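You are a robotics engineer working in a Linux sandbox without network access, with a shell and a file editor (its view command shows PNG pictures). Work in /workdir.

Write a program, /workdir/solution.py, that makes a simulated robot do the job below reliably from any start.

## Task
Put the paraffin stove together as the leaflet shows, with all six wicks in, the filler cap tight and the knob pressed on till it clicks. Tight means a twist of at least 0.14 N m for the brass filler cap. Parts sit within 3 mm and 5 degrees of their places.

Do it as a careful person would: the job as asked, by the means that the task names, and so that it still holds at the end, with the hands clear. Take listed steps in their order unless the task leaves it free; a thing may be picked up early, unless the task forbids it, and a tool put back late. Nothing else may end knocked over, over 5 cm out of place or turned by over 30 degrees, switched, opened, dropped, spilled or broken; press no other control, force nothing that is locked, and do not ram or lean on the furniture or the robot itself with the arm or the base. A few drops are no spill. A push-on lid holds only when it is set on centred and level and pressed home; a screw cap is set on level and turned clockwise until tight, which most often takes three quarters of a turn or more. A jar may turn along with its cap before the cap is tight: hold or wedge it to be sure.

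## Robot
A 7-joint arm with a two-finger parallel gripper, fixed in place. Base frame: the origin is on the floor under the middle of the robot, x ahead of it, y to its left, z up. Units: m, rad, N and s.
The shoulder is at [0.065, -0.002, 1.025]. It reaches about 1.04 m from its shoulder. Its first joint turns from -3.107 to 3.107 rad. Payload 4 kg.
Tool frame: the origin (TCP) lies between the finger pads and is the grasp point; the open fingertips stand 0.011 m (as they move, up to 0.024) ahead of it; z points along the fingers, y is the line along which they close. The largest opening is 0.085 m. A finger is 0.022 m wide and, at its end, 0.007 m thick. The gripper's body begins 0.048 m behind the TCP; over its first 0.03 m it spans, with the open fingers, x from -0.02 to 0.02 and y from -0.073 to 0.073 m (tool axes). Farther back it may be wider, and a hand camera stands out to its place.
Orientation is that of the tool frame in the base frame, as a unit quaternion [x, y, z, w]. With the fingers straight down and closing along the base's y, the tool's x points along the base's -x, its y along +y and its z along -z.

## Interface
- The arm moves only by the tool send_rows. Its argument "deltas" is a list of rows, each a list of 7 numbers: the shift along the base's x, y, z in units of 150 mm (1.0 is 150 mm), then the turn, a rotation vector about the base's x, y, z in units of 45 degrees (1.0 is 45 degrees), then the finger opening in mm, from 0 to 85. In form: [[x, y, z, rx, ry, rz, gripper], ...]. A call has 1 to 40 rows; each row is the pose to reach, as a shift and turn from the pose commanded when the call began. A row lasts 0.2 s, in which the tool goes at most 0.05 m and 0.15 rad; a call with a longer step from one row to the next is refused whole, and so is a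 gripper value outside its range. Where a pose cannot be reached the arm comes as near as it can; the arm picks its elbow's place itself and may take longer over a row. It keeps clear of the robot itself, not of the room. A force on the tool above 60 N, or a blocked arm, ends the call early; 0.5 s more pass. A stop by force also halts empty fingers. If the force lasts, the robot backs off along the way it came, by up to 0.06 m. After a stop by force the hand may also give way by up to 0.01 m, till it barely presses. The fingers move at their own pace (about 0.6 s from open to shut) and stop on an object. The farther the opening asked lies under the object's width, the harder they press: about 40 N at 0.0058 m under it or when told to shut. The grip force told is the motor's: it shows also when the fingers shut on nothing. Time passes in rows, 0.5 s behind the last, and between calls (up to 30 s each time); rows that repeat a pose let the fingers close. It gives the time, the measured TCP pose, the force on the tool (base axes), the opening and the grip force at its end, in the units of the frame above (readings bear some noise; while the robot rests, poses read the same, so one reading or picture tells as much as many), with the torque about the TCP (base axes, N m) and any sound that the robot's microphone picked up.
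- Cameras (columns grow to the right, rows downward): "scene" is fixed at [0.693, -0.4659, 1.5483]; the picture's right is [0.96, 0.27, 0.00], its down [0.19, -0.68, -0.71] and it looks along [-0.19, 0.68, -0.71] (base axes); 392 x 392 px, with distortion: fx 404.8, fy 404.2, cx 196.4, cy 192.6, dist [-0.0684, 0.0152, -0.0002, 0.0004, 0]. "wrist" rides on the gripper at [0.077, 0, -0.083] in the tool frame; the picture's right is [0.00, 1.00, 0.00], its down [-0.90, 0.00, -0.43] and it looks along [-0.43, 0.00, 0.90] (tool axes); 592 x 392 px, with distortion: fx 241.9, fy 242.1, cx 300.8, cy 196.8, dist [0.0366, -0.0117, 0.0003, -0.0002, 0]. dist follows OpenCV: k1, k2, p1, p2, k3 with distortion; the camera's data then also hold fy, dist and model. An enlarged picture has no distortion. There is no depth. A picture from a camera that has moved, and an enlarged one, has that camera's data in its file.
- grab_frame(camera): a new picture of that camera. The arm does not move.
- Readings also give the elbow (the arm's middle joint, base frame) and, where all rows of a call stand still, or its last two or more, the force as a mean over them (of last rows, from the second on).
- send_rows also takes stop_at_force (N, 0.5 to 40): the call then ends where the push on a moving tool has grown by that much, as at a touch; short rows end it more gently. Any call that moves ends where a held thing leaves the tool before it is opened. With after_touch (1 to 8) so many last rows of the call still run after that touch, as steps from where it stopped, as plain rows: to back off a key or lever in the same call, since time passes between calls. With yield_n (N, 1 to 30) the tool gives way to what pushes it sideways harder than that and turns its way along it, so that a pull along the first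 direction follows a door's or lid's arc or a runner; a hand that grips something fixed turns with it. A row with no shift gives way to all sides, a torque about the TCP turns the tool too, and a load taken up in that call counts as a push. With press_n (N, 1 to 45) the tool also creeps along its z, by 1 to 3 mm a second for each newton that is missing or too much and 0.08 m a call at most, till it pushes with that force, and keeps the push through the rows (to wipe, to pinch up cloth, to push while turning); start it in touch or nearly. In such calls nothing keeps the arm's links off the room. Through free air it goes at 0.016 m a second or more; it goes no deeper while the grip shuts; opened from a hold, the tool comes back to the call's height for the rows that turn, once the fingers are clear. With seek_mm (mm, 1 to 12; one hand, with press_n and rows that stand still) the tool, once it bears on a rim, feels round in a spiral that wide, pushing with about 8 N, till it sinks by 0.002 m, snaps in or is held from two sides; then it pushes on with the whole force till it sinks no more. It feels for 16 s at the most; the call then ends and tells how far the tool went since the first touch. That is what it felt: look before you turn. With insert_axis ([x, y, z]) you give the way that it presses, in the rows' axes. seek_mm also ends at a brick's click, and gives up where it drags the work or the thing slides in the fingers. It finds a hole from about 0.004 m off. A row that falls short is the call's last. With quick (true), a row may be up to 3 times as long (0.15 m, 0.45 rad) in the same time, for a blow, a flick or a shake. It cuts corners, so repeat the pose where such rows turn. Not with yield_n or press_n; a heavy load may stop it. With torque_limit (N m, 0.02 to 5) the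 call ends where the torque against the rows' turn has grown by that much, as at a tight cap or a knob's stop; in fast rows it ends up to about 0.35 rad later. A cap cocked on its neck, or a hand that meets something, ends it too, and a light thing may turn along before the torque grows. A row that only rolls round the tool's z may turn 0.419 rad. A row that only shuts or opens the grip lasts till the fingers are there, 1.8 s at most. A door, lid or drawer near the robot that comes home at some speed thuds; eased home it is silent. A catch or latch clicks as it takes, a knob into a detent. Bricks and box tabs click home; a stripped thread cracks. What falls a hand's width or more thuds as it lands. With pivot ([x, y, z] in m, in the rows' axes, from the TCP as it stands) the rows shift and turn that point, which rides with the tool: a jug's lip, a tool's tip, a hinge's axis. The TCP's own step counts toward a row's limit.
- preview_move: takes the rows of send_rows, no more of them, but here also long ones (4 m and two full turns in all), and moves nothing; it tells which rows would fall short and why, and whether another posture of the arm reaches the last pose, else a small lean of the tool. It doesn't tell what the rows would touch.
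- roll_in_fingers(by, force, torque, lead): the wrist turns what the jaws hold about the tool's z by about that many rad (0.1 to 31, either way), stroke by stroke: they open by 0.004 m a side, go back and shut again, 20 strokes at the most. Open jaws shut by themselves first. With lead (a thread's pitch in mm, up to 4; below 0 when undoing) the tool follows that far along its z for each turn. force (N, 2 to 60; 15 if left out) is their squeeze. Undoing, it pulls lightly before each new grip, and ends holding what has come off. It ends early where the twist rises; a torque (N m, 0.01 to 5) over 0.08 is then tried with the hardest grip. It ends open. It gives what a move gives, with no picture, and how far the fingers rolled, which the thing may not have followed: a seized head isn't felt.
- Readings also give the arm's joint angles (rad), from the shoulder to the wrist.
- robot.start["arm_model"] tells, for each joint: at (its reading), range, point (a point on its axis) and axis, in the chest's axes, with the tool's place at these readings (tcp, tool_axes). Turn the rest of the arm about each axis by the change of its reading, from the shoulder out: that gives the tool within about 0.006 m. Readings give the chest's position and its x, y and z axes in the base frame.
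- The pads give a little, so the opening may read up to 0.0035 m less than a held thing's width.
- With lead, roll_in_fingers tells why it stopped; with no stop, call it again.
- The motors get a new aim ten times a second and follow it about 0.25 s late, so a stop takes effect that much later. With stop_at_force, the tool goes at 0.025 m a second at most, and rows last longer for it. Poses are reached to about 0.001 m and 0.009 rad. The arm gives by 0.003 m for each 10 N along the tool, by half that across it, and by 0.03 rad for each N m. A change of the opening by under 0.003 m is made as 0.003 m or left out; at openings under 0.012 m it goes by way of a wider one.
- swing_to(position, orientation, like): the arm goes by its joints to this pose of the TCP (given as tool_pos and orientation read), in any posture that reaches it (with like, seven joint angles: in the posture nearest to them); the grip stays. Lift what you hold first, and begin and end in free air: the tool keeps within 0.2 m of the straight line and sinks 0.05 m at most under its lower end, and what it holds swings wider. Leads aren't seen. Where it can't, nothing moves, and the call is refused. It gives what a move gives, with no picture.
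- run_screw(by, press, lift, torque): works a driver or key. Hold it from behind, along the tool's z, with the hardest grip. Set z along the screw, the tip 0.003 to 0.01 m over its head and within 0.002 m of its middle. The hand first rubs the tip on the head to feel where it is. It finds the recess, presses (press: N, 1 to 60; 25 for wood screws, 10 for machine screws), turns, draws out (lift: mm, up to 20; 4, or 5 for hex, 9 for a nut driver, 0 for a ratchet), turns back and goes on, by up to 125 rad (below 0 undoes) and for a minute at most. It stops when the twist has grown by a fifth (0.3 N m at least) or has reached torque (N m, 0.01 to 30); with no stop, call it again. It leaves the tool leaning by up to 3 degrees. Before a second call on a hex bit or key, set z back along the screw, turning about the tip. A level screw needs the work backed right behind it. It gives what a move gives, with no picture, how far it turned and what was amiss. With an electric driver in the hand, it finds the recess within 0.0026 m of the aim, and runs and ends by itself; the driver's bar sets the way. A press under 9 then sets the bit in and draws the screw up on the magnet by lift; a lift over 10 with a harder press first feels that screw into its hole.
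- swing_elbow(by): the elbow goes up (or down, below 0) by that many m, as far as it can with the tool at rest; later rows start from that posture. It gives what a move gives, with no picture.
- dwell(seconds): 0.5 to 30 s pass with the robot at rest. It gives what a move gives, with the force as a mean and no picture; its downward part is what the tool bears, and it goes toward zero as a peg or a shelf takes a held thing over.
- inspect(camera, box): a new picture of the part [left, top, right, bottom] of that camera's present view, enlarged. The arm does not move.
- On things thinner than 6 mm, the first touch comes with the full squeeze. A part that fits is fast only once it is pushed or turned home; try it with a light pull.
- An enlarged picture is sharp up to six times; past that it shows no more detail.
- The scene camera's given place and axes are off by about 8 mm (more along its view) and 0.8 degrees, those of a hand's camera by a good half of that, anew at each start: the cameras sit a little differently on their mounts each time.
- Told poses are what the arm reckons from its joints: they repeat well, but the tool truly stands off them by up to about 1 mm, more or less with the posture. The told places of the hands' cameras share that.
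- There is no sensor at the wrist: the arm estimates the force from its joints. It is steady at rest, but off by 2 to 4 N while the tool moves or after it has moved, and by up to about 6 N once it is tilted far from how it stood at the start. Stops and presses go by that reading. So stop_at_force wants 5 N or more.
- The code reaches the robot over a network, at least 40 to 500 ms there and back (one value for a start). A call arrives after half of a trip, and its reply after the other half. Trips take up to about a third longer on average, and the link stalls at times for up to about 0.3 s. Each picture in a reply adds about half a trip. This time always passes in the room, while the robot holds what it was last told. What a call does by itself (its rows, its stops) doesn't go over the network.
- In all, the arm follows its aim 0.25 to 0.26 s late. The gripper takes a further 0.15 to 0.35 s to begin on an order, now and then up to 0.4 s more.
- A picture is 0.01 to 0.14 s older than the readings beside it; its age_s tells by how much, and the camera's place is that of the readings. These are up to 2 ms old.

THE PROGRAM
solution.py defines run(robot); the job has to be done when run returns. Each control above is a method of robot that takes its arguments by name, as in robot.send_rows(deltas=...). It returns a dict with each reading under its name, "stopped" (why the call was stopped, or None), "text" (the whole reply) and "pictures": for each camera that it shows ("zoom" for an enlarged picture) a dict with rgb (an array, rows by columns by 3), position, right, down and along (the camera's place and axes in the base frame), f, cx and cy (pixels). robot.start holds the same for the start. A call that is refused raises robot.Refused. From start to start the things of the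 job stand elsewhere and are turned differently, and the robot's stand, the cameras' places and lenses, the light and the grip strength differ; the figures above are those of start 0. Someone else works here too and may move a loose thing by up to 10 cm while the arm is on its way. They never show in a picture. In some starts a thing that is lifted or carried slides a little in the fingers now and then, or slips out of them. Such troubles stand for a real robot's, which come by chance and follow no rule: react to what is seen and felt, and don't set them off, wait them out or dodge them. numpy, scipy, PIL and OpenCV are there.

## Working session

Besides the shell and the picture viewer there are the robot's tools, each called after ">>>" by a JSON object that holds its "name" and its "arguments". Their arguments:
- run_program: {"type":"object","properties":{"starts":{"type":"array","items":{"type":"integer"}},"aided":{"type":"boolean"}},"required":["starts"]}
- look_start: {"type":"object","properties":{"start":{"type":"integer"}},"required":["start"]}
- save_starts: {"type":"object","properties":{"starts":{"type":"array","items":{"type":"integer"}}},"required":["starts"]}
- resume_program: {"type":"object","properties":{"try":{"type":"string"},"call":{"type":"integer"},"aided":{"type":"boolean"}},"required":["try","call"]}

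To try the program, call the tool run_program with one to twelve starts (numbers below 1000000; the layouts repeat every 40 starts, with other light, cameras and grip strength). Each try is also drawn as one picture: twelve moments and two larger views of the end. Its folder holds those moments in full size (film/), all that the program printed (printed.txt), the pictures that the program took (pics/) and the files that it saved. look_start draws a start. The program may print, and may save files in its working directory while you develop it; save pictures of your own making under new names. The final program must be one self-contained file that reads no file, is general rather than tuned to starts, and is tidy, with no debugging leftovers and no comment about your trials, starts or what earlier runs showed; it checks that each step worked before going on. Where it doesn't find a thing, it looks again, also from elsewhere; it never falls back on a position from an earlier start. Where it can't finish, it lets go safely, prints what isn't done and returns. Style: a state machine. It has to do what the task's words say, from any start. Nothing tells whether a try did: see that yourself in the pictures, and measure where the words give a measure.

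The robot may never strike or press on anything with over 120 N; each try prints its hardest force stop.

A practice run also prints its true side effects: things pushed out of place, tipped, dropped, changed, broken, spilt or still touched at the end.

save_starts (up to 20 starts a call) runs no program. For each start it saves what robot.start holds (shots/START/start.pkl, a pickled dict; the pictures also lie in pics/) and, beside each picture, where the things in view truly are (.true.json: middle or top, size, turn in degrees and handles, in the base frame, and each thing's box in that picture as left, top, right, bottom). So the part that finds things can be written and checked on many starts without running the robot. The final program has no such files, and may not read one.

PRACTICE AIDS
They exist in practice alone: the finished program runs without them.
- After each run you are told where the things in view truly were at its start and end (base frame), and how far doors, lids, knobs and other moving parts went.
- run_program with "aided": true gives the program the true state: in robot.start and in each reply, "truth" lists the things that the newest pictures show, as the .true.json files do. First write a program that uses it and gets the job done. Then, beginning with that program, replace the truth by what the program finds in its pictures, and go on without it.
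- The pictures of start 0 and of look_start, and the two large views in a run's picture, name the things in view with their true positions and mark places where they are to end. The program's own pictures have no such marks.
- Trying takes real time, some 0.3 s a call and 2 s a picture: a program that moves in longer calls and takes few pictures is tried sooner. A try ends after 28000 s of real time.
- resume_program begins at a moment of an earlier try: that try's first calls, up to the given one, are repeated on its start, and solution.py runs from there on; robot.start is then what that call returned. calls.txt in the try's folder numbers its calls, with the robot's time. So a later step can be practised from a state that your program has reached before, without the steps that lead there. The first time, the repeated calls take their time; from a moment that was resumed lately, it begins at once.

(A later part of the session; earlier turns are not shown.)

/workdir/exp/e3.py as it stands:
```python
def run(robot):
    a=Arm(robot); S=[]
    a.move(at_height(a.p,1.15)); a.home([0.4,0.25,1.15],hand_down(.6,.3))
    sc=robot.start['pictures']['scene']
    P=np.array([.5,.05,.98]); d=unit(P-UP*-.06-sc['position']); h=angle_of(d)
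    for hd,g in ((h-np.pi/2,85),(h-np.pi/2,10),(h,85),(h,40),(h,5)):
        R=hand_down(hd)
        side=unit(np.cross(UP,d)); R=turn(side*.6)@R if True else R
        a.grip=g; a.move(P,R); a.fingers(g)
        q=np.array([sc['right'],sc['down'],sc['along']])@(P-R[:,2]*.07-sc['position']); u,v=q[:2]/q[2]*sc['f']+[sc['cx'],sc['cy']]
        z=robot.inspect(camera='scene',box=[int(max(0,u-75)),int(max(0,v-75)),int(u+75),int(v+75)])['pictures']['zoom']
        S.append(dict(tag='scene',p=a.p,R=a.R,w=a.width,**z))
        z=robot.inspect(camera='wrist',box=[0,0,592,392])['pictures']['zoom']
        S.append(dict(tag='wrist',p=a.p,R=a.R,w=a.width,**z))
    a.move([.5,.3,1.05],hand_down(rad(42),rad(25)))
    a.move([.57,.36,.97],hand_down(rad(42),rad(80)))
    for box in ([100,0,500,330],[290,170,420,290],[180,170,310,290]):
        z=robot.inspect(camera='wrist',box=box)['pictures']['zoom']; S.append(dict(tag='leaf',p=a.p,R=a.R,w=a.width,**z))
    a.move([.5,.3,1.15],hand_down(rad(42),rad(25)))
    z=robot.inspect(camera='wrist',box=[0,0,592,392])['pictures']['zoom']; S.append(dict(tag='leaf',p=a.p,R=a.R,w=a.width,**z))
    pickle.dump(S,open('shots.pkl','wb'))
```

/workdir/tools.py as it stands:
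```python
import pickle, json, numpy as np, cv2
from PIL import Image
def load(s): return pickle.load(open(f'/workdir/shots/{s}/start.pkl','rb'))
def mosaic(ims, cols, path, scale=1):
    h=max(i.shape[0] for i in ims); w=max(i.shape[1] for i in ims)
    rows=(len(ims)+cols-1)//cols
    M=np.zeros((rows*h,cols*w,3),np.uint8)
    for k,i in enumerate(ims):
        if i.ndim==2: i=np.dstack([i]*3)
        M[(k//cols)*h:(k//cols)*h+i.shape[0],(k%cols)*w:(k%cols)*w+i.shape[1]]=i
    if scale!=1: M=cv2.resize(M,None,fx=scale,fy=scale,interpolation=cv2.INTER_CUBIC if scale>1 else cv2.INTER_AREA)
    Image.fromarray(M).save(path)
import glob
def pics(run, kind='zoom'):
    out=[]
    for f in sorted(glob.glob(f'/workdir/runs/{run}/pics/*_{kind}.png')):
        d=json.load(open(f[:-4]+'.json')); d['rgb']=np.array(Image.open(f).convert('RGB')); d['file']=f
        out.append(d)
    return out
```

View /workdir/tmp/m.png

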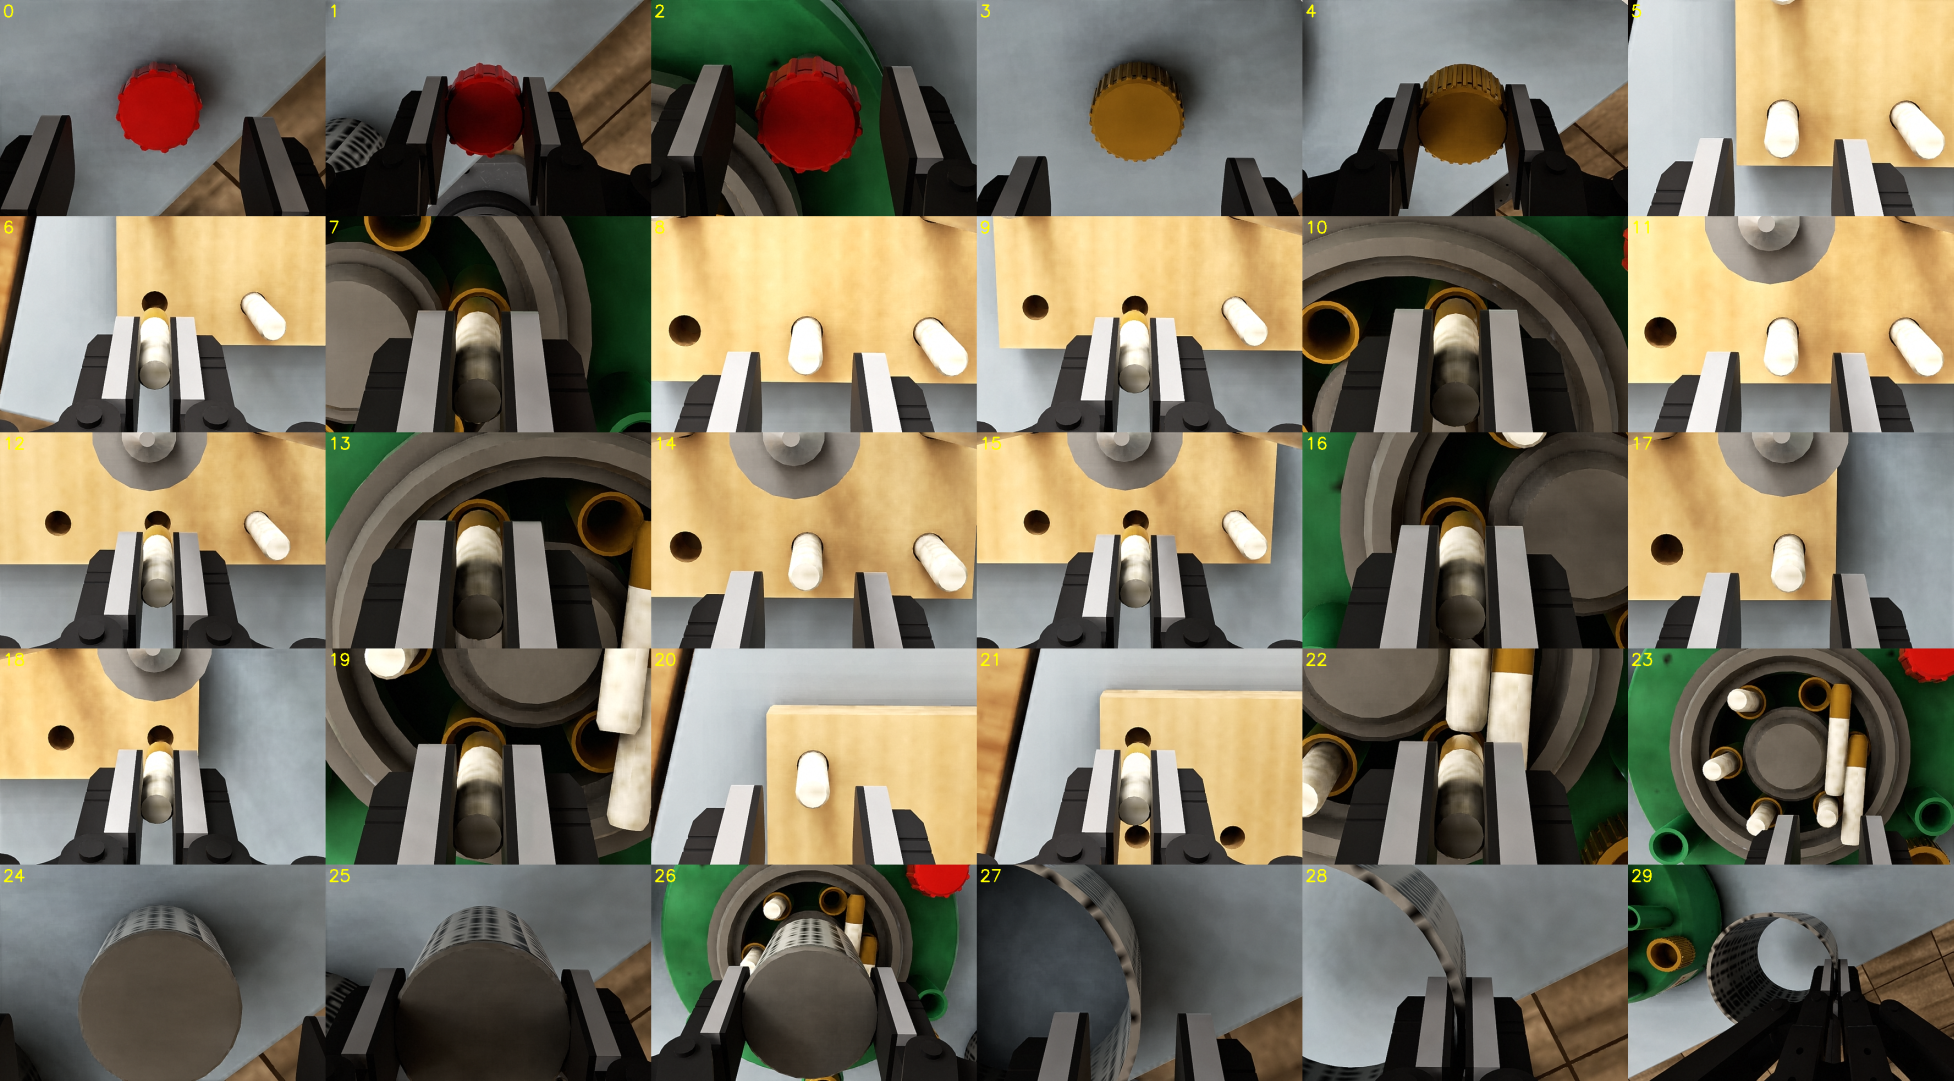

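View /workdir/tmp/m2.png

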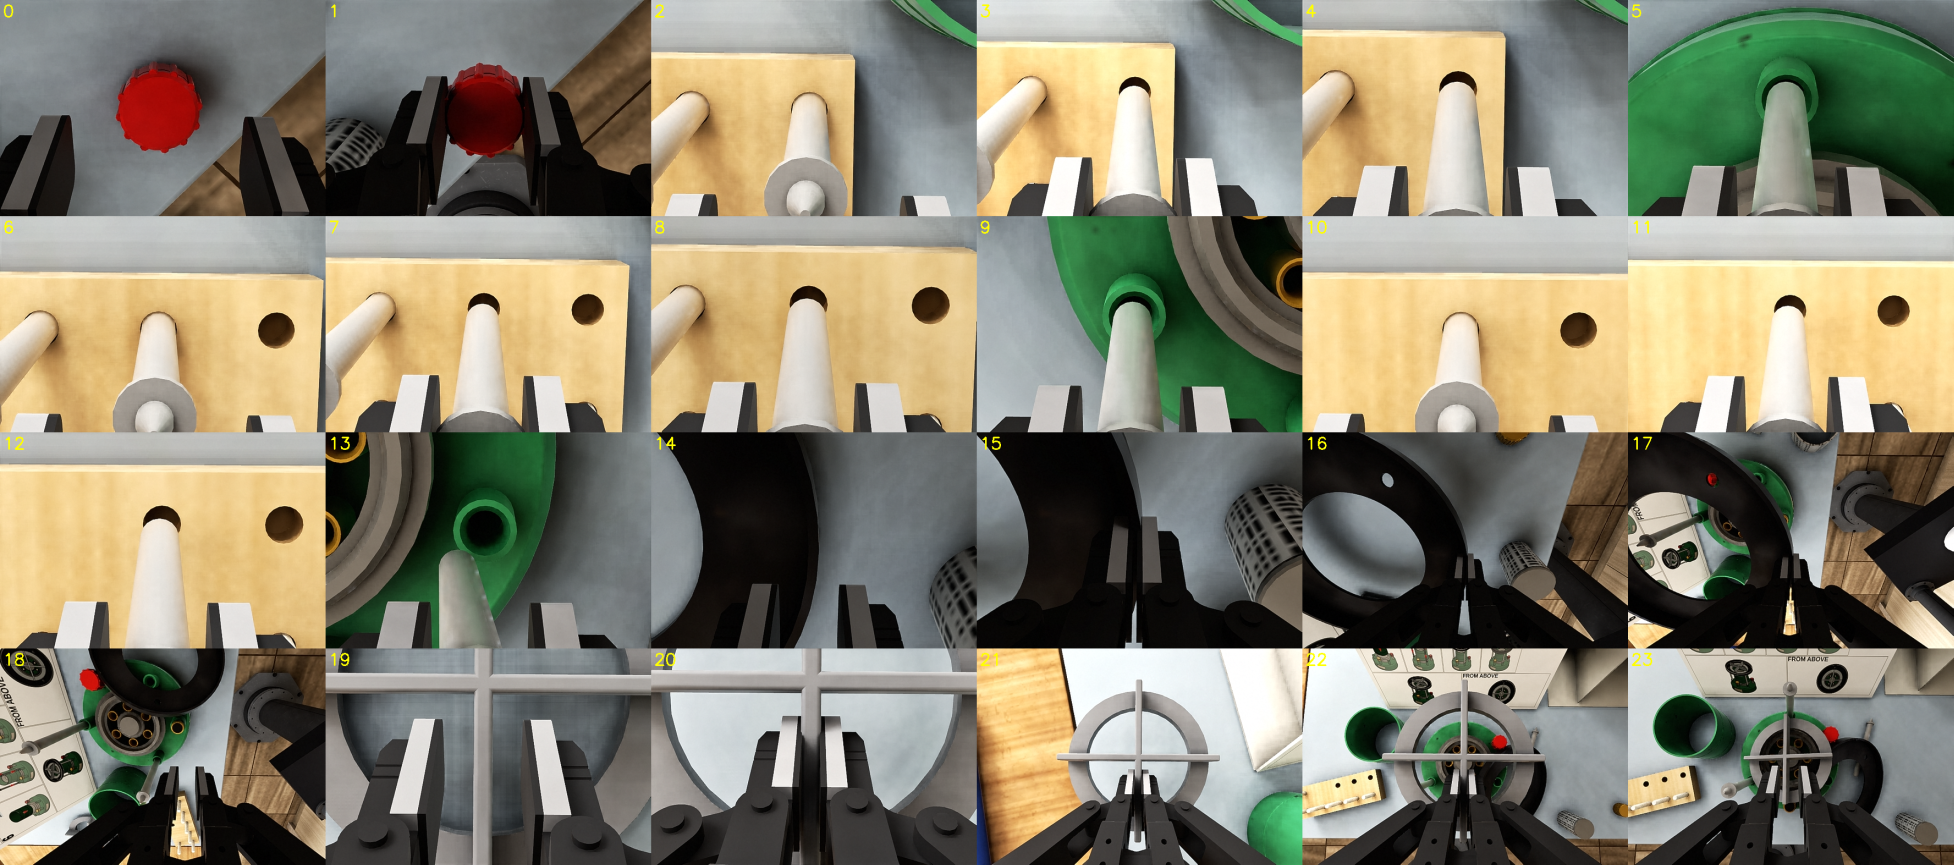

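```bash
cd /workdir && cat > src/a_head.py <<'E'
"""Puts the paraffin stove together in the leaflet's order.

Every part has a model of its edges and colours. The wrist camera finds the parts with these models, measures each
one again just before it is gripped and once more in the hand, and checks it on its seat. A state machine takes one
part after the other through find, pick, carry, seat, fasten and check.

Poses are 4 x 4 matrices in the base frame. Lengths are in metres, those in the tables of shapes in millimetres.
"""
from collections import namedtuple
from functools import cached_property
from itertools import product

import cv2
import numpy as np
from scipy.spatial.transform import Rotation

MM = 0.001
DEG = np.pi / 180
UP = np.array([0.0, 0.0, 1.0])
SHOULDER = np.array([0.065, -0.002, 1.025])
E
cat > src/b_geom.py <<'E'


# ---------------------------------------------------------------- geometry

def norm(v):
    return np.linalg.norm(v, axis=-1)


def unit(v):
    v = np.asarray(v, float)
    return v / np.maximum(norm(v), 1e-12)[..., None]


def wrap(angle, period=2 * np.pi):
    return (angle + period / 2) % period - period / 2


def compass(angle):
    """Level unit vectors at these angles from the x axis."""
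    return np.stack([np.cos(angle), np.sin(angle), np.zeros_like(angle, float)], -1)


def bearing(v):
    return float(np.arctan2(v[1], v[0]))


def angle_between(a, b):
    return float(np.arctan2(norm(np.cross(a, b)), np.dot(a, b)))


def flat_distance(a, b):
    return float(np.hypot(a[0] - b[0], a[1] - b[1]))


def at_height(point, z):
    return np.array([point[0], point[1], z], float)


def frame(origin=(0, 0, 0), rotvec=(0, 0, 0)):
    pose = np.eye(4)
    pose[:3, :3] = cv2.Rodrigues(np.array(rotvec, float))[0]
    pose[:3, 3] = origin
    return pose


def spin(angle):
    return frame(rotvec=UP * angle)


def origin(pose):
    return pose[:3, 3].copy()


def axis(pose):
    return pose[:3, 2].copy()


def yaw(pose):
    return bearing(pose[:3, 0])


def rotvec_of(pose):
    return Rotation.from_matrix(pose[:3, :3]).as_rotvec()


def inverse(pose):
    return np.linalg.inv(pose)


def apply(pose, points):
    return np.asarray(points) @ pose[:3, :3].T + pose[:3, 3]


def moved(pose, shift):
    pose = pose.copy()
    pose[:3, 3] += shift
    return pose


def turned(pose, rotvec, pivot):
    return frame(pivot, rotvec) @ frame(-np.asarray(pivot)) @ pose


def swing(a, b):
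    """The rotation vector of the shortest turn from direction a to direction b."""
    return unit(np.cross(a, b)) * angle_between(a, b)


def grid(half, step, u=(1, 0, 0), v=(0, 1, 0)):
    """Shifts that fill a square in the plane of u and v."""
    ticks = np.arange(-round(half / step), round(half / step) + 1) * step
    return (ticks[:, None, None] * np.array(u) + ticks[None, :, None] * np.array(v)).reshape(-1, 3)


def hand_down(point, heading, pitch=0.0):
    """The tool at a point, fingers down, its camera toward heading; pitch swings the fingers to the camera's side."""
    return frame(point, UP * heading) @ frame(rotvec=(np.pi, 0, 0)) @ frame(rotvec=(0, pitch, 0))


def heading_of(tool):
    return bearing(tool[:3, 1]) + np.pi / 2


def azimuth_of(point):
    return bearing(point - SHOULDER)


def rod_coordinates(points, rods):
    """For each point and each rod: the distance along the rod's axis from its foot, and the offset from the axis."""
    offset = np.asarray(points)[..., None, :] - rods[:, 0:3]
    along = (offset * rods[:, 3:6]).sum(-1)
    return along, offset - along[..., None] * rods[:, 3:6]


def place_rods(pose, rods):
    """Rods are hollow cylinders, one to a row: foot (3), direction (3), length, inner radius, outer radius."""
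    return np.hstack([apply(pose, rods[:, 0:3]), rods[:, 3:6] @ pose[:3, :3].T, rods[:, 6:]])


def rod_distances(points, rods):
    """How far each point is from each rod; below zero inside it."""
    along, offset = rod_coordinates(points, rods)
    radius = norm(offset)
    across = np.maximum(radius - rods[:, 8], np.where(rods[:, 7] > 0, rods[:, 7] - radius, -1))
    beyond = np.maximum(-along, along - rods[:, 6])
    return np.hypot(np.maximum(across, 0), np.maximum(beyond, 0)) + np.minimum(np.maximum(across, beyond), 0)


def behind_rods(points, eye, rods):
    """Whether the line from each point to the eye runs through one of the rods."""
    along, offset = rod_coordinates(points, rods)
    eye_along, eye_offset = rod_coordinates(eye, rods)
    rise, run = eye_along - along + 1e-12, eye_offset - offset
    ends = np.stack([-along / rise, (rods[:, 6] - along) / rise])
    first, last = np.maximum(ends.min(0), 0), np.minimum(ends.max(0), 1)
    speed = (run * run).sum(-1) + 1e-12
    nearest = -(offset * run).sum(-1) / speed
    miss = (offset * offset).sum(-1) - nearest ** 2 * speed

    def share_within(radius):
        half = np.sqrt(np.maximum(radius ** 2 - miss, 0) / speed)
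        return np.maximum(np.minimum(last, nearest + half) - np.maximum(first, nearest - half), 0)

    inside = share_within(rods[:, 8] - 0.2 * MM) - share_within(rods[:, 7])
    return (inside * norm(eye - points)[:, None] > 1.5 * MM).any(1)


def behind_boxes(points, eye, boxes):
    """Whether the line from each point to the eye runs through one of the boxes, given as pairs of corners."""
    ends = (boxes - points[:, None, None]) / (eye - points + 1e-12)[:, None, None]
    return (np.maximum(ends.min(2).max(-1), 0) < np.minimum(ends.max(2).min(-1), 1)).any(1)
E
cat > src/c_shapes.py <<'E'


# ---------------------------------------------------------------- what the things look like

COLOURS = {
    "red": lambda r, g, b: (r > 2.2 * g + 8) & (r > 2.2 * b + 8),
    "brass": lambda r, g, b: (r > 1.15 * g) & (r < 2.2 * g) & (r > 2.4 * b + 8),
    "green": lambda r, g, b: (g > 1.45 * r + 3) & (g > 1.15 * b),
    "wood": lambda r, g, b: (r > 1.02 * g) & (g > 1.15 * b) & (r < 4 * b) & (r > 90),
    "white": lambda r, g, b: (b > 0.72 * r) & (r > 0.97 * b) & (r > 140),
    "black": lambda r, g, b: (r < 55) & (g < 45) & (b < 45) & (g < 1.3 * r + 4),
    "steel": lambda r, g, b: (r < 1.6 * b + 5) & (b < 1.1 * r + 3) & (g < 1.08 * r + 3) & (g > 0.72 * r) & (r > 25),
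    "neutral": lambda r, g, b: (r < 1.7 * b + 10) & (b < 1.4 * r + 10) & (g < 1.25 * r + 8) & (g > 0.65 * r - 8),
}
EDGE_BINS = 8

# An edge's cue is the mix of red, green and blue that is stronger inside the edge than outside it.
ANY, LIGHT, RED, GREEN, BLUE = np.zeros(3), unit([1, 1, 1]), *np.eye(3)
REDDER, GREENER, WARMER = unit([1, -1, 0]), unit([-1, 1, 0]), unit([1, 0, -1])


class Shape:
    """The edges, colours and solids of a rigid thing. Its z runs up its axis from its foot."""

    def __init__(self):
        self.edges = np.zeros((0, 12))      # point, tangent, outward direction, cue
        self.sides = np.zeros((0, 5))       # radius, height, cue of points on the outline of a round side
        self.paints = np.zeros((0, 4))      # point, layer of its colour
        self.rods = np.zeros((0, 9))

    @staticmethod
    def _round(radius):
        count = int(np.clip(8 * np.sqrt(radius), 12, 60))
        return compass((np.arange(count) + 0.5) * 2 * np.pi / count)

    def _add_edges(self, points, tangents, outward, cue):
        rows = np.hstack(np.broadcast_arrays(points * MM, tangents, outward, cue))
        self.edges = np.vstack([self.edges, rows])
        return self

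    def rim(self, radius, z, cue=ANY, at=0):
        out = self._round(radius)
        return self._add_edges(at + out * radius + UP * z, np.cross(UP, out), out, cue)

    def line(self, a, b, outward):
        along = np.subtract(b, a)
        return self._add_edges(np.linspace(a, b, int(norm(along) / 7) + 2), unit(along), unit(outward), ANY)

    def side(self, radius, bottom, top, cue=ANY):
        heights = np.linspace(bottom, top, int(1.5 * np.sqrt(top - bottom)) + 1)
        self.sides = np.vstack([self.sides] + [[radius * MM, z * MM, *cue] for z in heights])
        return self

    def paint(self, colour, radius, *heights, at=0):
        layer = EDGE_BINS + list(COLOURS).index(colour)
        for z in heights:
            points = (at + self._round(radius)[::2] * radius + UP * z) * MM
            self.paints = np.vstack([self.paints, np.c_[points, np.full(len(points), layer)]])
        return self

    def rod(self, a, b, inner, outer):
        along = np.subtract(b, a)
        row = [*np.multiply(a, MM), *unit(along), norm(along) * MM, inner * MM, outer * MM]
        self.rods = np.vstack([self.rods, row])
        return self

    def tube(self, inner, outer, bottom, top, at=0):
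        return self.rod(at + UP * bottom, at + UP * top, inner, outer)

    def edges_from(self, eye):
        """All edges as they appear from a point in the shape's own frame."""
        rows = [self.edges]
        radius, z, cue = self.sides[:, 0:1], self.sides[:, 1:2], self.sides[:, 2:]
        aside = np.arccos(np.minimum(radius[:, 0] / max(norm(eye[:2]), 1e-6), 1))
        for sign in (-1, 1):
            out = compass(bearing(eye) + sign * aside)
            rows.append(np.hstack(np.broadcast_arrays(out * radius + UP * z, UP, out, cue))[aside > 0.5])
        return np.vstack(rows)

    @cached_property
    def skin(self):
        """Points round both ends of each solid."""
        points = []
        for rod in self.rods:
            circle = self._round(rod[8] / MM)[::2] * rod[8]
            ring = apply(frame(rod[0:3], swing(UP, rod[3:6])), circle)
            points += [ring, ring + rod[3:6] * rod[6]]
        return np.vstack(points)


DECK = 85
TUBES = [33 * compass(angle * DEG) for angle in range(0, 360, 60)]
SOCKETS = [82 * compass(angle * DEG) for angle in (90, 210, 330)]
NECK = 84 * compass(-90 * DEG)
SPINDLE = 84 * compass(30 * DEG)


def tank_shape():
    shape = Shape().tube(0, 104, 0, 48).tube(0, 95, 48, 56).tube(0, 24.5, 56, DECK).tube(41.1, 61.5, 56, DECK)
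    shape.tube(0, 16.4, DECK, 92).tube(47.7, 52.4, DECK, 92).tube(0, 3, 56, 99, SPINDLE).tube(0, 11, 56, 100, NECK)
    shape.rim(16.4, 92).rim(41.1, DECK, -LIGHT).rim(52.4, 92).rim(61.5, DECK, REDDER)
    shape.rim(8.7, 100, -RED, NECK).rim(11, 100, RED, NECK)
    shape.paint("green", 72, 62).paint("green", 92, 57).paint("brass", 10, 100, at=NECK)
    for at in TUBES:
        shape.rim(8.56, DECK, RED, at).tube(5.3, 8.56, 56, DECK, at)
    for at in SOCKETS:
        shape.rim(7.96, DECK, -GREEN, at).rim(10.6, DECK, GREEN, at).tube(6.3, 10.6, 56, DECK, at)
    return shape


def knob_shape():
    shape = Shape().tube(0, 13.9, 0, 16.5).tube(0, 12.4, 16.5, 18)
    shape.rim(13.9, 16.5, RED).rim(13.9, 0, REDDER).side(14.2, 2, 15, REDDER)
    return shape.paint("red", 10, 18).paint("red", 4, 18).paint("red", 14, 8)


def cap_shape():
    shape = Shape().tube(0, 15.8, 0, 15.8).tube(0, 14.8, 15.8, 17)
    shape.rim(15.6, 16, RED).rim(15.8, 0, WARMER).side(16, 2, 14, WARMER)
    return shape.paint("brass", 12, 17).paint("brass", 5, 17)


def wick_shape():
    shape = Shape().tube(0, 5, 0, 54)
    shape.rim(4.8, 53.6).rim(5, 20).rim(4.8, 0).side(5, 22, 52).side(5, 2, 18)
    return shape.paint("white", 2.5, 54).paint("white", 5, 28, 38, 48).paint("brass", 5, 6, 14)


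def inner_shape():
    shape = Shape().tube(0, 23, 0, 59).tube(0, 22, 59, 60)
    shape.rim(22.7, 59.3).rim(23, 0).side(23, 4, 56)
    return shape.paint("steel", 17, 60).paint("steel", 8, 60)


def outer_shape():
    shape = Shape().tube(41.5, 44.4, 0, 70)
    shape.rim(41.5, 70).rim(44.4, 70).rim(41.5, 0).rim(44.4, 0).side(44.4, 4, 66)
    return shape.paint("neutral", 43, 70)


def chimney_shape():
    shape = Shape().tube(56.1, 59, 0, 95)
    shape.rim(56.1, 95, -GREEN).rim(59, 95).rim(56.1, 0, -GREENER).rim(59, 0, GREENER).side(59, 4, 91, GREENER)
    return shape.paint("green", 57.5, 95).paint("green", 59, 45).paint("green", 56, 45)


def leg_shape():
    shape = Shape().tube(0, 6, 0, 132).tube(0, 9, 132, 135).tube(0, 4, 135, 140).tube(0, 2, 140, 147)
    shape.rim(9, 135).rim(4, 139).rim(6, 0).side(6, 4, 66).side(6, 70, 128)
    return shape.paint("neutral", 6.5, 135).paint("neutral", 6, 30, 60, 90)


def ring_shape():
    shape = Shape().tube(61.9, 104.8, 0, 4).tube(101.4, 104.8, 4, 16.6)
    shape.rim(61.9, 0, LIGHT).rim(61.9, 4, LIGHT).rim(104.8, 16.6, -LIGHT).rim(104.8, 0, -LIGHT)
    for at in SOCKETS:
        shape.rim(4.7, 3, ANY, at)
    return shape.paint("black", 70, 4).paint("black", 95, 4)


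def pan_shape():
    shape = Shape().tube(52.7, 71, 0, 10.6).rim(52.7, 10.6).rim(71, 10.6).paint("steel", 62, 10.6)
    for quarter in range(4):
        along, across = compass(quarter * 90 * DEG), compass((quarter + 1) * 90 * DEG)
        shape.rod(UP * 28.5, UP * 28.5 + along * 71, 0, 2.5).rod(UP * 20, UP * 20 + along * 71, 0, 2.5)
        for out in (across, -across):
            shape.line(along * 8 + out * 2.5 + UP * 31, along * 68 + out * 2.5 + UP * 31, out)
    return shape
E
cat > src/d_view.py <<'E'


# ---------------------------------------------------------------- pictures

def fingertip(width):
    """How far the fingertips stand ahead of the TCP at this opening."""
    return np.sqrt(0.0575 ** 2 - (width / 2 - 0.0057) ** 2) - 0.033


def finger_boxes(width):
    """Boxes in the tool frame round what the wrist camera sees of the hand."""
    tip, half = fingertip(width), width / 2
    one_side = np.array([
        [[-0.012, half - 0.0005, tip - 0.040], [0.012, half + 0.009, tip + 0.001]],
        [[-0.009, half, tip - 0.040], [0.009, half + 0.016, tip - 0.004]],
        [[-0.020, max(half - 0.008, 0.003), -0.1], [0.020, 0.075, tip - 0.039]],
        [[-0.030, 0.0, -0.1], [0.030, 0.04, -0.066]]])
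    return np.vstack([one_side, one_side * [1, -1, 1]])


class Mount:
    """Where a camera truly sits, seen from where the robot tells that it sits."""

    def __init__(self):
        self.offset = np.eye(4)


class View:
    """A picture, with its camera and the hand that shows in it."""

    def __init__(self, picture, mount, tool=None, width=None):
        self.rgb = picture["rgb"]
        self.focal, self.centre = picture["f"], np.array([picture["cx"], picture["cy"]])
        self.size = np.array(self.rgb.shape[1::-1])
        self.told = frame(picture["position"])
        u, _, vt = np.linalg.svd(np.transpose([picture["right"], picture["down"], picture["along"]]))
        self.told[:3, :3] = u @ vt
        self.mount, self.tool, self.width = mount, tool, width
        self._layers = {}

    @property
    def camera(self):
        return self.told @ self.mount.offset

    @cached_property
    def smooth(self):
        return cv2.GaussianBlur(self.rgb.astype(np.float32), (0, 0), 1.1)

    @cached_property
    def _edges(self):
        """The picture's edge pixels, and the direction across each in units of a bin."""
        tone = np.sqrt(self.smooth + 10) * 250
        dx, dy = cv2.Sobel(tone, -1, 1, 0), cv2.Sobel(tone, -1, 0, 1)
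        xx, xy, yy = (dx * dx).sum(2), (dx * dy).sum(2), (dy * dy).sum(2)
        strength = np.sqrt(xx + yy)
        across = np.arctan2(2 * xy, xx - yy) / 2
        floor = np.clip(np.percentile(strength, 25), 30, 150)
        slope = [np.clip(strength * part(across), -32000, 32000).astype(np.int16) for part in (np.cos, np.sin)]
        return cv2.Canny(*slope, 2.5 * floor, 5 * floor, L2gradient=True) > 0, across * EDGE_BINS / np.pi

    def layer(self, index):
        """Each pixel's distance from the nearest edge of one direction, or from the nearest pixel of one colour."""
        if index not in self._layers:
            if index < EDGE_BINS:
                edges, across = self._edges
                marked = edges & (abs(wrap(across - index, EDGE_BINS)) < 0.85)
            else:
                marked = list(COLOURS.values())[index - EDGE_BINS](*cv2.split(self.smooth))
            self._layers[index] = cv2.distanceTransform((~marked).astype(np.uint8), cv2.DIST_L2, 3)
        return self._layers[index]

    def pixels(self, local):
        """Where points given in the camera's frame fall in the picture."""
        return local[..., :2] / np.maximum(local[..., 2:], 1e-3) * self.focal + self.centre

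    def project(self, points):
        return self.pixels(apply(inverse(self.camera), points))

    def holds(self, pixels, margin=2):
        return ((pixels >= margin) & (pixels < self.size - 1 - margin)).all(-1)

    def on_plane(self, pixels, z):
        """The points at height z that these pixels show."""
        rays = np.c_[(pixels - self.centre) / self.focal, np.ones(len(pixels))] @ self.camera[:3, :3].T
        return origin(self.camera) + rays * (z - self.camera[2, 3]) / np.minimum(rays[:, 2:], -1e-3)

    def unhidden(self, points, rods):
        """Which points neither the hand nor one of these solids hides."""
        eye = origin(self.camera)
        hidden = behind_rods(points, eye, rods)
        if self.tool is not None:
            to_tool = inverse(self.tool)
            hidden |= behind_boxes(apply(to_tool, points), apply(to_tool, eye), finger_boxes(self.width))
        return ~hidden

    def edges_of(self, shape, pose, blockers):
        """The unhidden edges of a shape: points (own frame), the same in the camera's frame, pixel normals, cues."""
        edges = shape.edges_from(apply(inverse(pose), origin(self.camera)))
        edges = edges[self.unhidden(apply(pose, edges[:, 0:3]), np.vstack([place_rods(pose, shape.rods), blockers]))]
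        to_camera = inverse(self.camera) @ pose
        local = apply(to_camera, edges[:, 0:3])
        sight_plane = np.cross(local, edges[:, 3:6] @ to_camera[:3, :3].T)
        sight_plane *= np.sign((sight_plane * (edges[:, 6:9] @ to_camera[:3, :3].T)).sum(1) + 1e-12)[:, None]
        return edges[:, 0:3], local, unit(sight_plane[:, :2]), edges[:, 9:12]

    def paints_of(self, shape, pose, blockers):
        """The unhidden colour marks of a shape: points in the camera's frame, and layers."""
        points = apply(pose, shape.paints[:, :3])
        seen = self.unhidden(points, np.vstack([place_rods(pose, shape.rods), blockers]))
        return apply(inverse(self.camera), points[seen]), shape.paints[seen, 3].astype(int)

    def agreement(self, local, layers, shifts, tolerance):
        """For each shift of these marks: how many agree with the picture, and how many lie in it."""
        hits, counts = np.zeros(len(shifts)), np.zeros(len(shifts))
        shifts = (shifts @ self.camera[:3, :3]).astype(np.float32)
        for index in np.unique(layers):
            marks = local[layers == index].astype(np.float32)
            x, y, z = (marks[:, k, None] + shifts[:, k] for k in range(3))
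            scale = np.float32(self.focal) / np.maximum(z, 1e-3)
            u, v = x * scale + np.float32(self.centre[0]), y * scale + np.float32(self.centre[1])
            distance = cv2.remap(self.layer(index), u, v, cv2.INTER_NEAREST, borderValue=-1)
            limit = tolerance * scale + 1.2 if index < EDGE_BINS else tolerance * scale / 2 + 1
            inside = distance >= 0
            hits += (np.maximum(1 - (distance / limit) ** 2, 0) * inside).sum(0)
            counts += inside.sum(0)
        return np.array([hits, counts])

    def find_edges(self, pixels, normals, cues, reach):
        """Looks along each normal, up to reach pixels either way, for an edge: its offset, and a weight."""
        steps = np.arange(-np.ceil(reach) - 1, np.ceil(reach) + 1.1, 0.5)
        line = (pixels[:, None] + steps[:, None] * normals[:, None]).astype(np.float32)
        colours = cv2.remap(self.smooth, line[..., 0], line[..., 1], cv2.INTER_LINEAR)
        fall = (colours[:, :-4] - colours[:, 4:]) / 2
        strength = np.where(cues.any(1)[:, None], (fall * cues[:, None]).sum(2), norm(fall) * 0.8)
        before, here, after = strength[:, :-2], strength[:, 1:-1], strength[:, 2:]
        steps = steps[3:-3]
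        peaks = (here >= before) & (here > after) & (here > 1.2)
        merit = np.sqrt(np.maximum(here, 0)) * peaks * np.exp(-0.7 * (steps / reach) ** 2)
        best = np.arange(len(pixels)), merit.argmax(1)
        bend = np.minimum(before[best] - 2 * here[best] + after[best], -1e-6)
        offsets = steps[best[1]] + 0.25 * (before[best] - after[best]) / bend * peaks[best]
        inside = self.holds(line[:, 0]) & self.holds(line[:, -1])
        return offsets, peaks[best] * inside * np.minimum(here[best] / 5, 1)


# ---------------------------------------------------------------- finding shapes in pictures

NO_RODS = np.zeros((0, 9))
NO_SHIFT = np.zeros((1, 3))
Match = namedtuple("Match", "score pose")


def match(views, shape, pose, shifts=NO_SHIFT, tolerance=0.7 * MM, blockers=NO_RODS):
    """Tries a shape at each shift from a pose and gives the best; a score of 1 is full agreement."""
    edge, paint = np.zeros((2, len(shifts))), np.zeros((2, len(shifts)))
    extent = np.vstack([apply(pose, shape.skin), origin(pose) + shifts[[0, -1]] * 1.5])
    for view in views:
        corners = view.project(extent)
        if (corners.max(0) < 0).any() or (corners.min(0) > view.size).any():
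            continue
        _, local, normals, _ = view.edges_of(shape, pose, blockers)
        bins = np.round(np.arctan2(normals[:, 1], normals[:, 0]) * EDGE_BINS / np.pi).astype(int) % EDGE_BINS
        edge += view.agreement(local, bins, shifts, tolerance)
        paint += view.agreement(*view.paints_of(shape, pose, blockers), shifts, tolerance)
    few = 0.08 * (len(shape.edges) + 2 * len(shape.sides))
    scores = edge[0] / (edge[1] + few) * (paint[0] + 1) / (paint[1] + 1.5)
    return Match(scores.max(), moved(pose, shifts[scores.argmax()]))


def best_match(views, shape, poses, shifts=NO_SHIFT, tolerance=0.7 * MM, blockers=NO_RODS):
    return max((match(views, shape, pose, shifts, tolerance, blockers) for pose in poses), key=lambda m: m.score)


def fit(views, shape, pose, play, pivot=None, reaches=(2, 1, 0.6, 0.5), blockers=NO_RODS, calibrate=False):
    """Moves a shape till its edges lie on those in the pictures.

    play tells how far the pose may be off: three shifts (mm) and three turns (degrees) in the frame pivot.
    reaches tell how far (mm) edges are looked for in each round. With calibrate the camera's mount is fitted too.
    """
    pivot = pose if pivot is None else pivot
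    mount = views[0].mount
    play = np.r_[play, (4, 4, 4, 0.6, 0.6, 0.6) if calibrate else np.zeros(6)] * np.tile(np.repeat([MM, DEG], 3), 2)
    change = np.r_[np.zeros(6), origin(mount.offset), rotvec_of(mount.offset)]
    fitted = pose
    for reach in np.multiply(reaches, MM):
        sights = []
        for view in views:
            points, local, normals, cues = view.edges_of(shape, fitted, blockers)
            seen = view.holds(view.pixels(local))
            if not seen.any():
                continue
            points, local, normals, cues = points[seen], local[seen], normals[seen], cues[seen]
            pixels, pixel_size = view.pixels(local), np.median(local[:, 2]) / view.focal
            offsets, weights = view.find_edges(pixels, normals, cues, max(reach / pixel_size, 1.5))
            rays = np.c_[(pixels + offsets[:, None] * normals - view.centre) / view.focal, np.ones(len(pixels))]
            planes = unit(np.c_[normals, -(normals * rays[:, :2]).sum(1)])
            sights.append((view, points, planes, weights / (0.4 * MM + pixel_size) ** 2))
        for _ in range(4):
            matrix, vector = np.eye(12), -change / np.maximum(play, 1e-9) * (play > 0)
            for view, points, planes, weights in sights:
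                to_camera = inverse(view.camera)
                local = apply(to_camera @ fitted, points)
                errors = (local * planes).sum(1)
                pivot_planes = planes @ (to_camera @ pivot)[:3, :3]
                levers = apply(inverse(pivot) @ fitted, points) - change[:3]
                slopes = play * np.c_[pivot_planes, np.cross(levers, pivot_planes), -planes, -np.cross(local, planes)]
                weighted = slopes.T * (weights / (1 + (3 * errors / reach) ** 2))
                matrix, vector = matrix + weighted @ slopes, vector - weighted @ errors
            change += play * np.linalg.solve(matrix, vector)
            fitted = pivot @ frame(change[0:3], change[3:6]) @ inverse(pivot) @ pose
            if calibrate:
                mount.offset = frame(change[6:9], change[9:12])
    return Match(match(views, shape, fitted, blockers=blockers).score, fitted)
E
cat > dev.py <<'E'
import sys,glob,time; sys.path.insert(0,'/workdir')
for f in sorted(glob.glob('/workdir/src/*.py')): exec(compile(open(f).read(),f,'exec'))
from tools import *
np.set_printoptions(precision=2,suppress=True,linewidth=170)
def mkview(d,mount):
    T=np.eye(4); T[:3,:3]=d['R']; T[:3,3]=d['p']
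    return View(d,mount,T,d['w'])
def draw(v,items,s=1,blockers=NO_RODS,im=None):
    if im is None: im=cv2.resize(v.rgb,None,fx=s,fy=s,interpolation=cv2.INTER_CUBIC)
    for shape,pose in items:
        _,local,_,_=v.edges_of(shape,pose,blockers)
        for u in v.pixels(local):
            if abs(u).max()<5000: cv2.circle(im,tuple(int(a) for a in np.round((u+.5)*s-.5)),1,(255,0,255),-1)
    return im
E
cat > t1.py <<'E'
from dev import *
TANK=tank_shape(); ims=[]
for s in range(10):
    S,T=pickle.load(open(f'runs/013_start{s}/shots.pkl','rb'))
    t=[x for x in T if 'tank' in x['name']][0]
    m=Mount(); V=[mkview(d,m) for d in S if d['tag']=='tank']
    t0=time.time()
    p0=frame([*t['centre'][:2],.74],UP*t['yaw']*DEG)
    a=best_match(V[:1],TANK,[moved(p0,UP*z*MM) for z in (-5,0,5)],grid(10*MM,1*MM),1.5*MM)
    b=fit(V[:1],TANK,a.pose,(5,5,5,0,0,3))
    pose=b.pose
    for k in (2,3,4):
        c=match(V[k-1:k],TANK,pose,grid(12*MM,1*MM),1.5*MM)
        d=fit(V[k-1:k],TANK,c.pose,(5,5,5,0,0,3))
        print('   ',k,round(c.score,2),round(d.score,2),(origin(d.pose)-origin(p0))*1e3)
    e=fit(V,TANK,pose,(10,10,10,.3,.3,3),reaches=(6,4,3,2,1,.6,.5,.5),calibrate=True)
    print(s,round(a.score,2),round(b.score,2),round(e.score,2),(origin(e.pose)-origin(p0))*1e3,origin(m.offset)*1e3,rotvec_of(m.offset)*1e3,round(time.time()-t0,1))
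    np.save(f'tmp/mount13_{s}.npy',[m.offset,e.pose])
    if s in(0,3,4): ims+=[draw(V[0],[(TANK,e.pose)]),draw(V[1],[(TANK,e.pose)]),(V[1]._edges[0]*255).astype(np.uint8)]
mosaic(ims,3,'tmp/m.png')
E
python t1.py
```

```text
    2 0.74 0.66 [-2.64 -0.47 -0.72]
    3 0.78 0.71 [ 0.93  1.98 -0.74]
    4 0.7 0.65 [-1.76  2.28 -0.76]
0 0.77 0.75 0.74 [-0.45  0.37  0.13] [ 1.94  0.67 -0.74] [ 1.26  1.5  -4.92] 0.5
    2 0.78 0.75 [ 1.93  8.34 10.06]
    3 0.75 0.75 [ 4.36 -9.89 10.18]
    4 0.72 0.71 [ 9.9   0.02 10.05]
1 0.69 0.84 0.46 [ 6.96 -1.23  0.8 ] [-0.67 -0.62 10.63] [-2.08 -3.08 -3.32] 0.5
    2 0.75 0.67 [ 2.76 -5.32 -2.48]
    3 0.78 0.69 [-1.77  1.62 -2.55]
    4 0.73 0.65 [-1.86 -3.47 -2.43]
2 0.83 0.78 0.76 [ 1.53 -1.37  0.39] [ 0.83 -0.8  -4.53] [ 8.65 -1.51 -0.27] 0.5
    2 0.78 0.72 [ 1.14  2.99 -0.79]
    3 0.78 0.72 [ 1.73 -1.51 -1.21]
    4 0.74 0.69 [ 2.9   0.93 -1.13]
3 0.82 0.8 0.79 [ 1.04  0.56 -0.03] [-0.64  2.67 -0.47] [ 2.94 -3.42 -2.18] 0.5
    2 0.73 0.68 [0.03 2.24 1.71]
    3 0.76 0.71 [ 3.39 -0.21  1.72]
    4 0.67 0.65 [2.59 2.5  1.67]
4 0.77 0.75 0.75 [1.5  0.77 1.5 ] [0.25 1.85 1.05] [-0.16  1.47  2.4 ] 0.4
    2 0.79 0.79 [-2.67 -4.84  0.41]
    3 0.82 0.75 [0.28 5.11 0.29]
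    4 0.75 0.69 [-4.97  1.25  0.06]
5 0.87 0.83 0.81 [ 0.28 -0.06  1.45] [ 2.06 -2.34 -1.96] [-0.97 10.79 -6.39] 0.5
    2 0.8 0.75 [ 0.44 -3.18  0.2 ]
    3 0.81 0.75 [-2.14  1.57 -0.13]
    4 0.78 0.72 [-2.6  -1.76 -0.07]
6 0.84 0.84 0.81 [-0.02 -0.61  0.47] [ 1.93 -0.34 -1.76] [ 8.27 -4.84  0.45] 0.5
    2 0.77 0.72 [  3.55   0.49 -10.03]
    3 0.78 0.73 [ -4.4    0.4  -10.18]
    4 0.74 0.68 [ -0.48  -3.1  -10.16]
7 0.72 0.8 0.78 [-0.38  1.37  0.24] [ -3.43   0.1  -10.04] [-6.54 -1.   -1.84] 0.5
    2 0.8 0.76 [-4.4   0.16  0.41]
    3 0.81 0.72 [1.51 1.87 0.56]
    4 0.73 0.72 [-1.99  3.25  0.68]
8 0.84 0.82 0.82 [-1.2   0.2   0.15] [1.98 1.98 0.91] [ 1.81  2.64 -3.86] 0.5
    2 0.74 0.72 [-1.66  1.36 -3.78]
    3 0.79 0.75 [ 3.22  1.63 -3.47]
    4 0.74 0.7 [ 0.77  3.3  -3.53]
9 0.82 0.82 0.8 [0.82 0.93 0.37] [ 2.16  3.12 -3.15] [ 1.44 -0.73  0.05] 0.5
```

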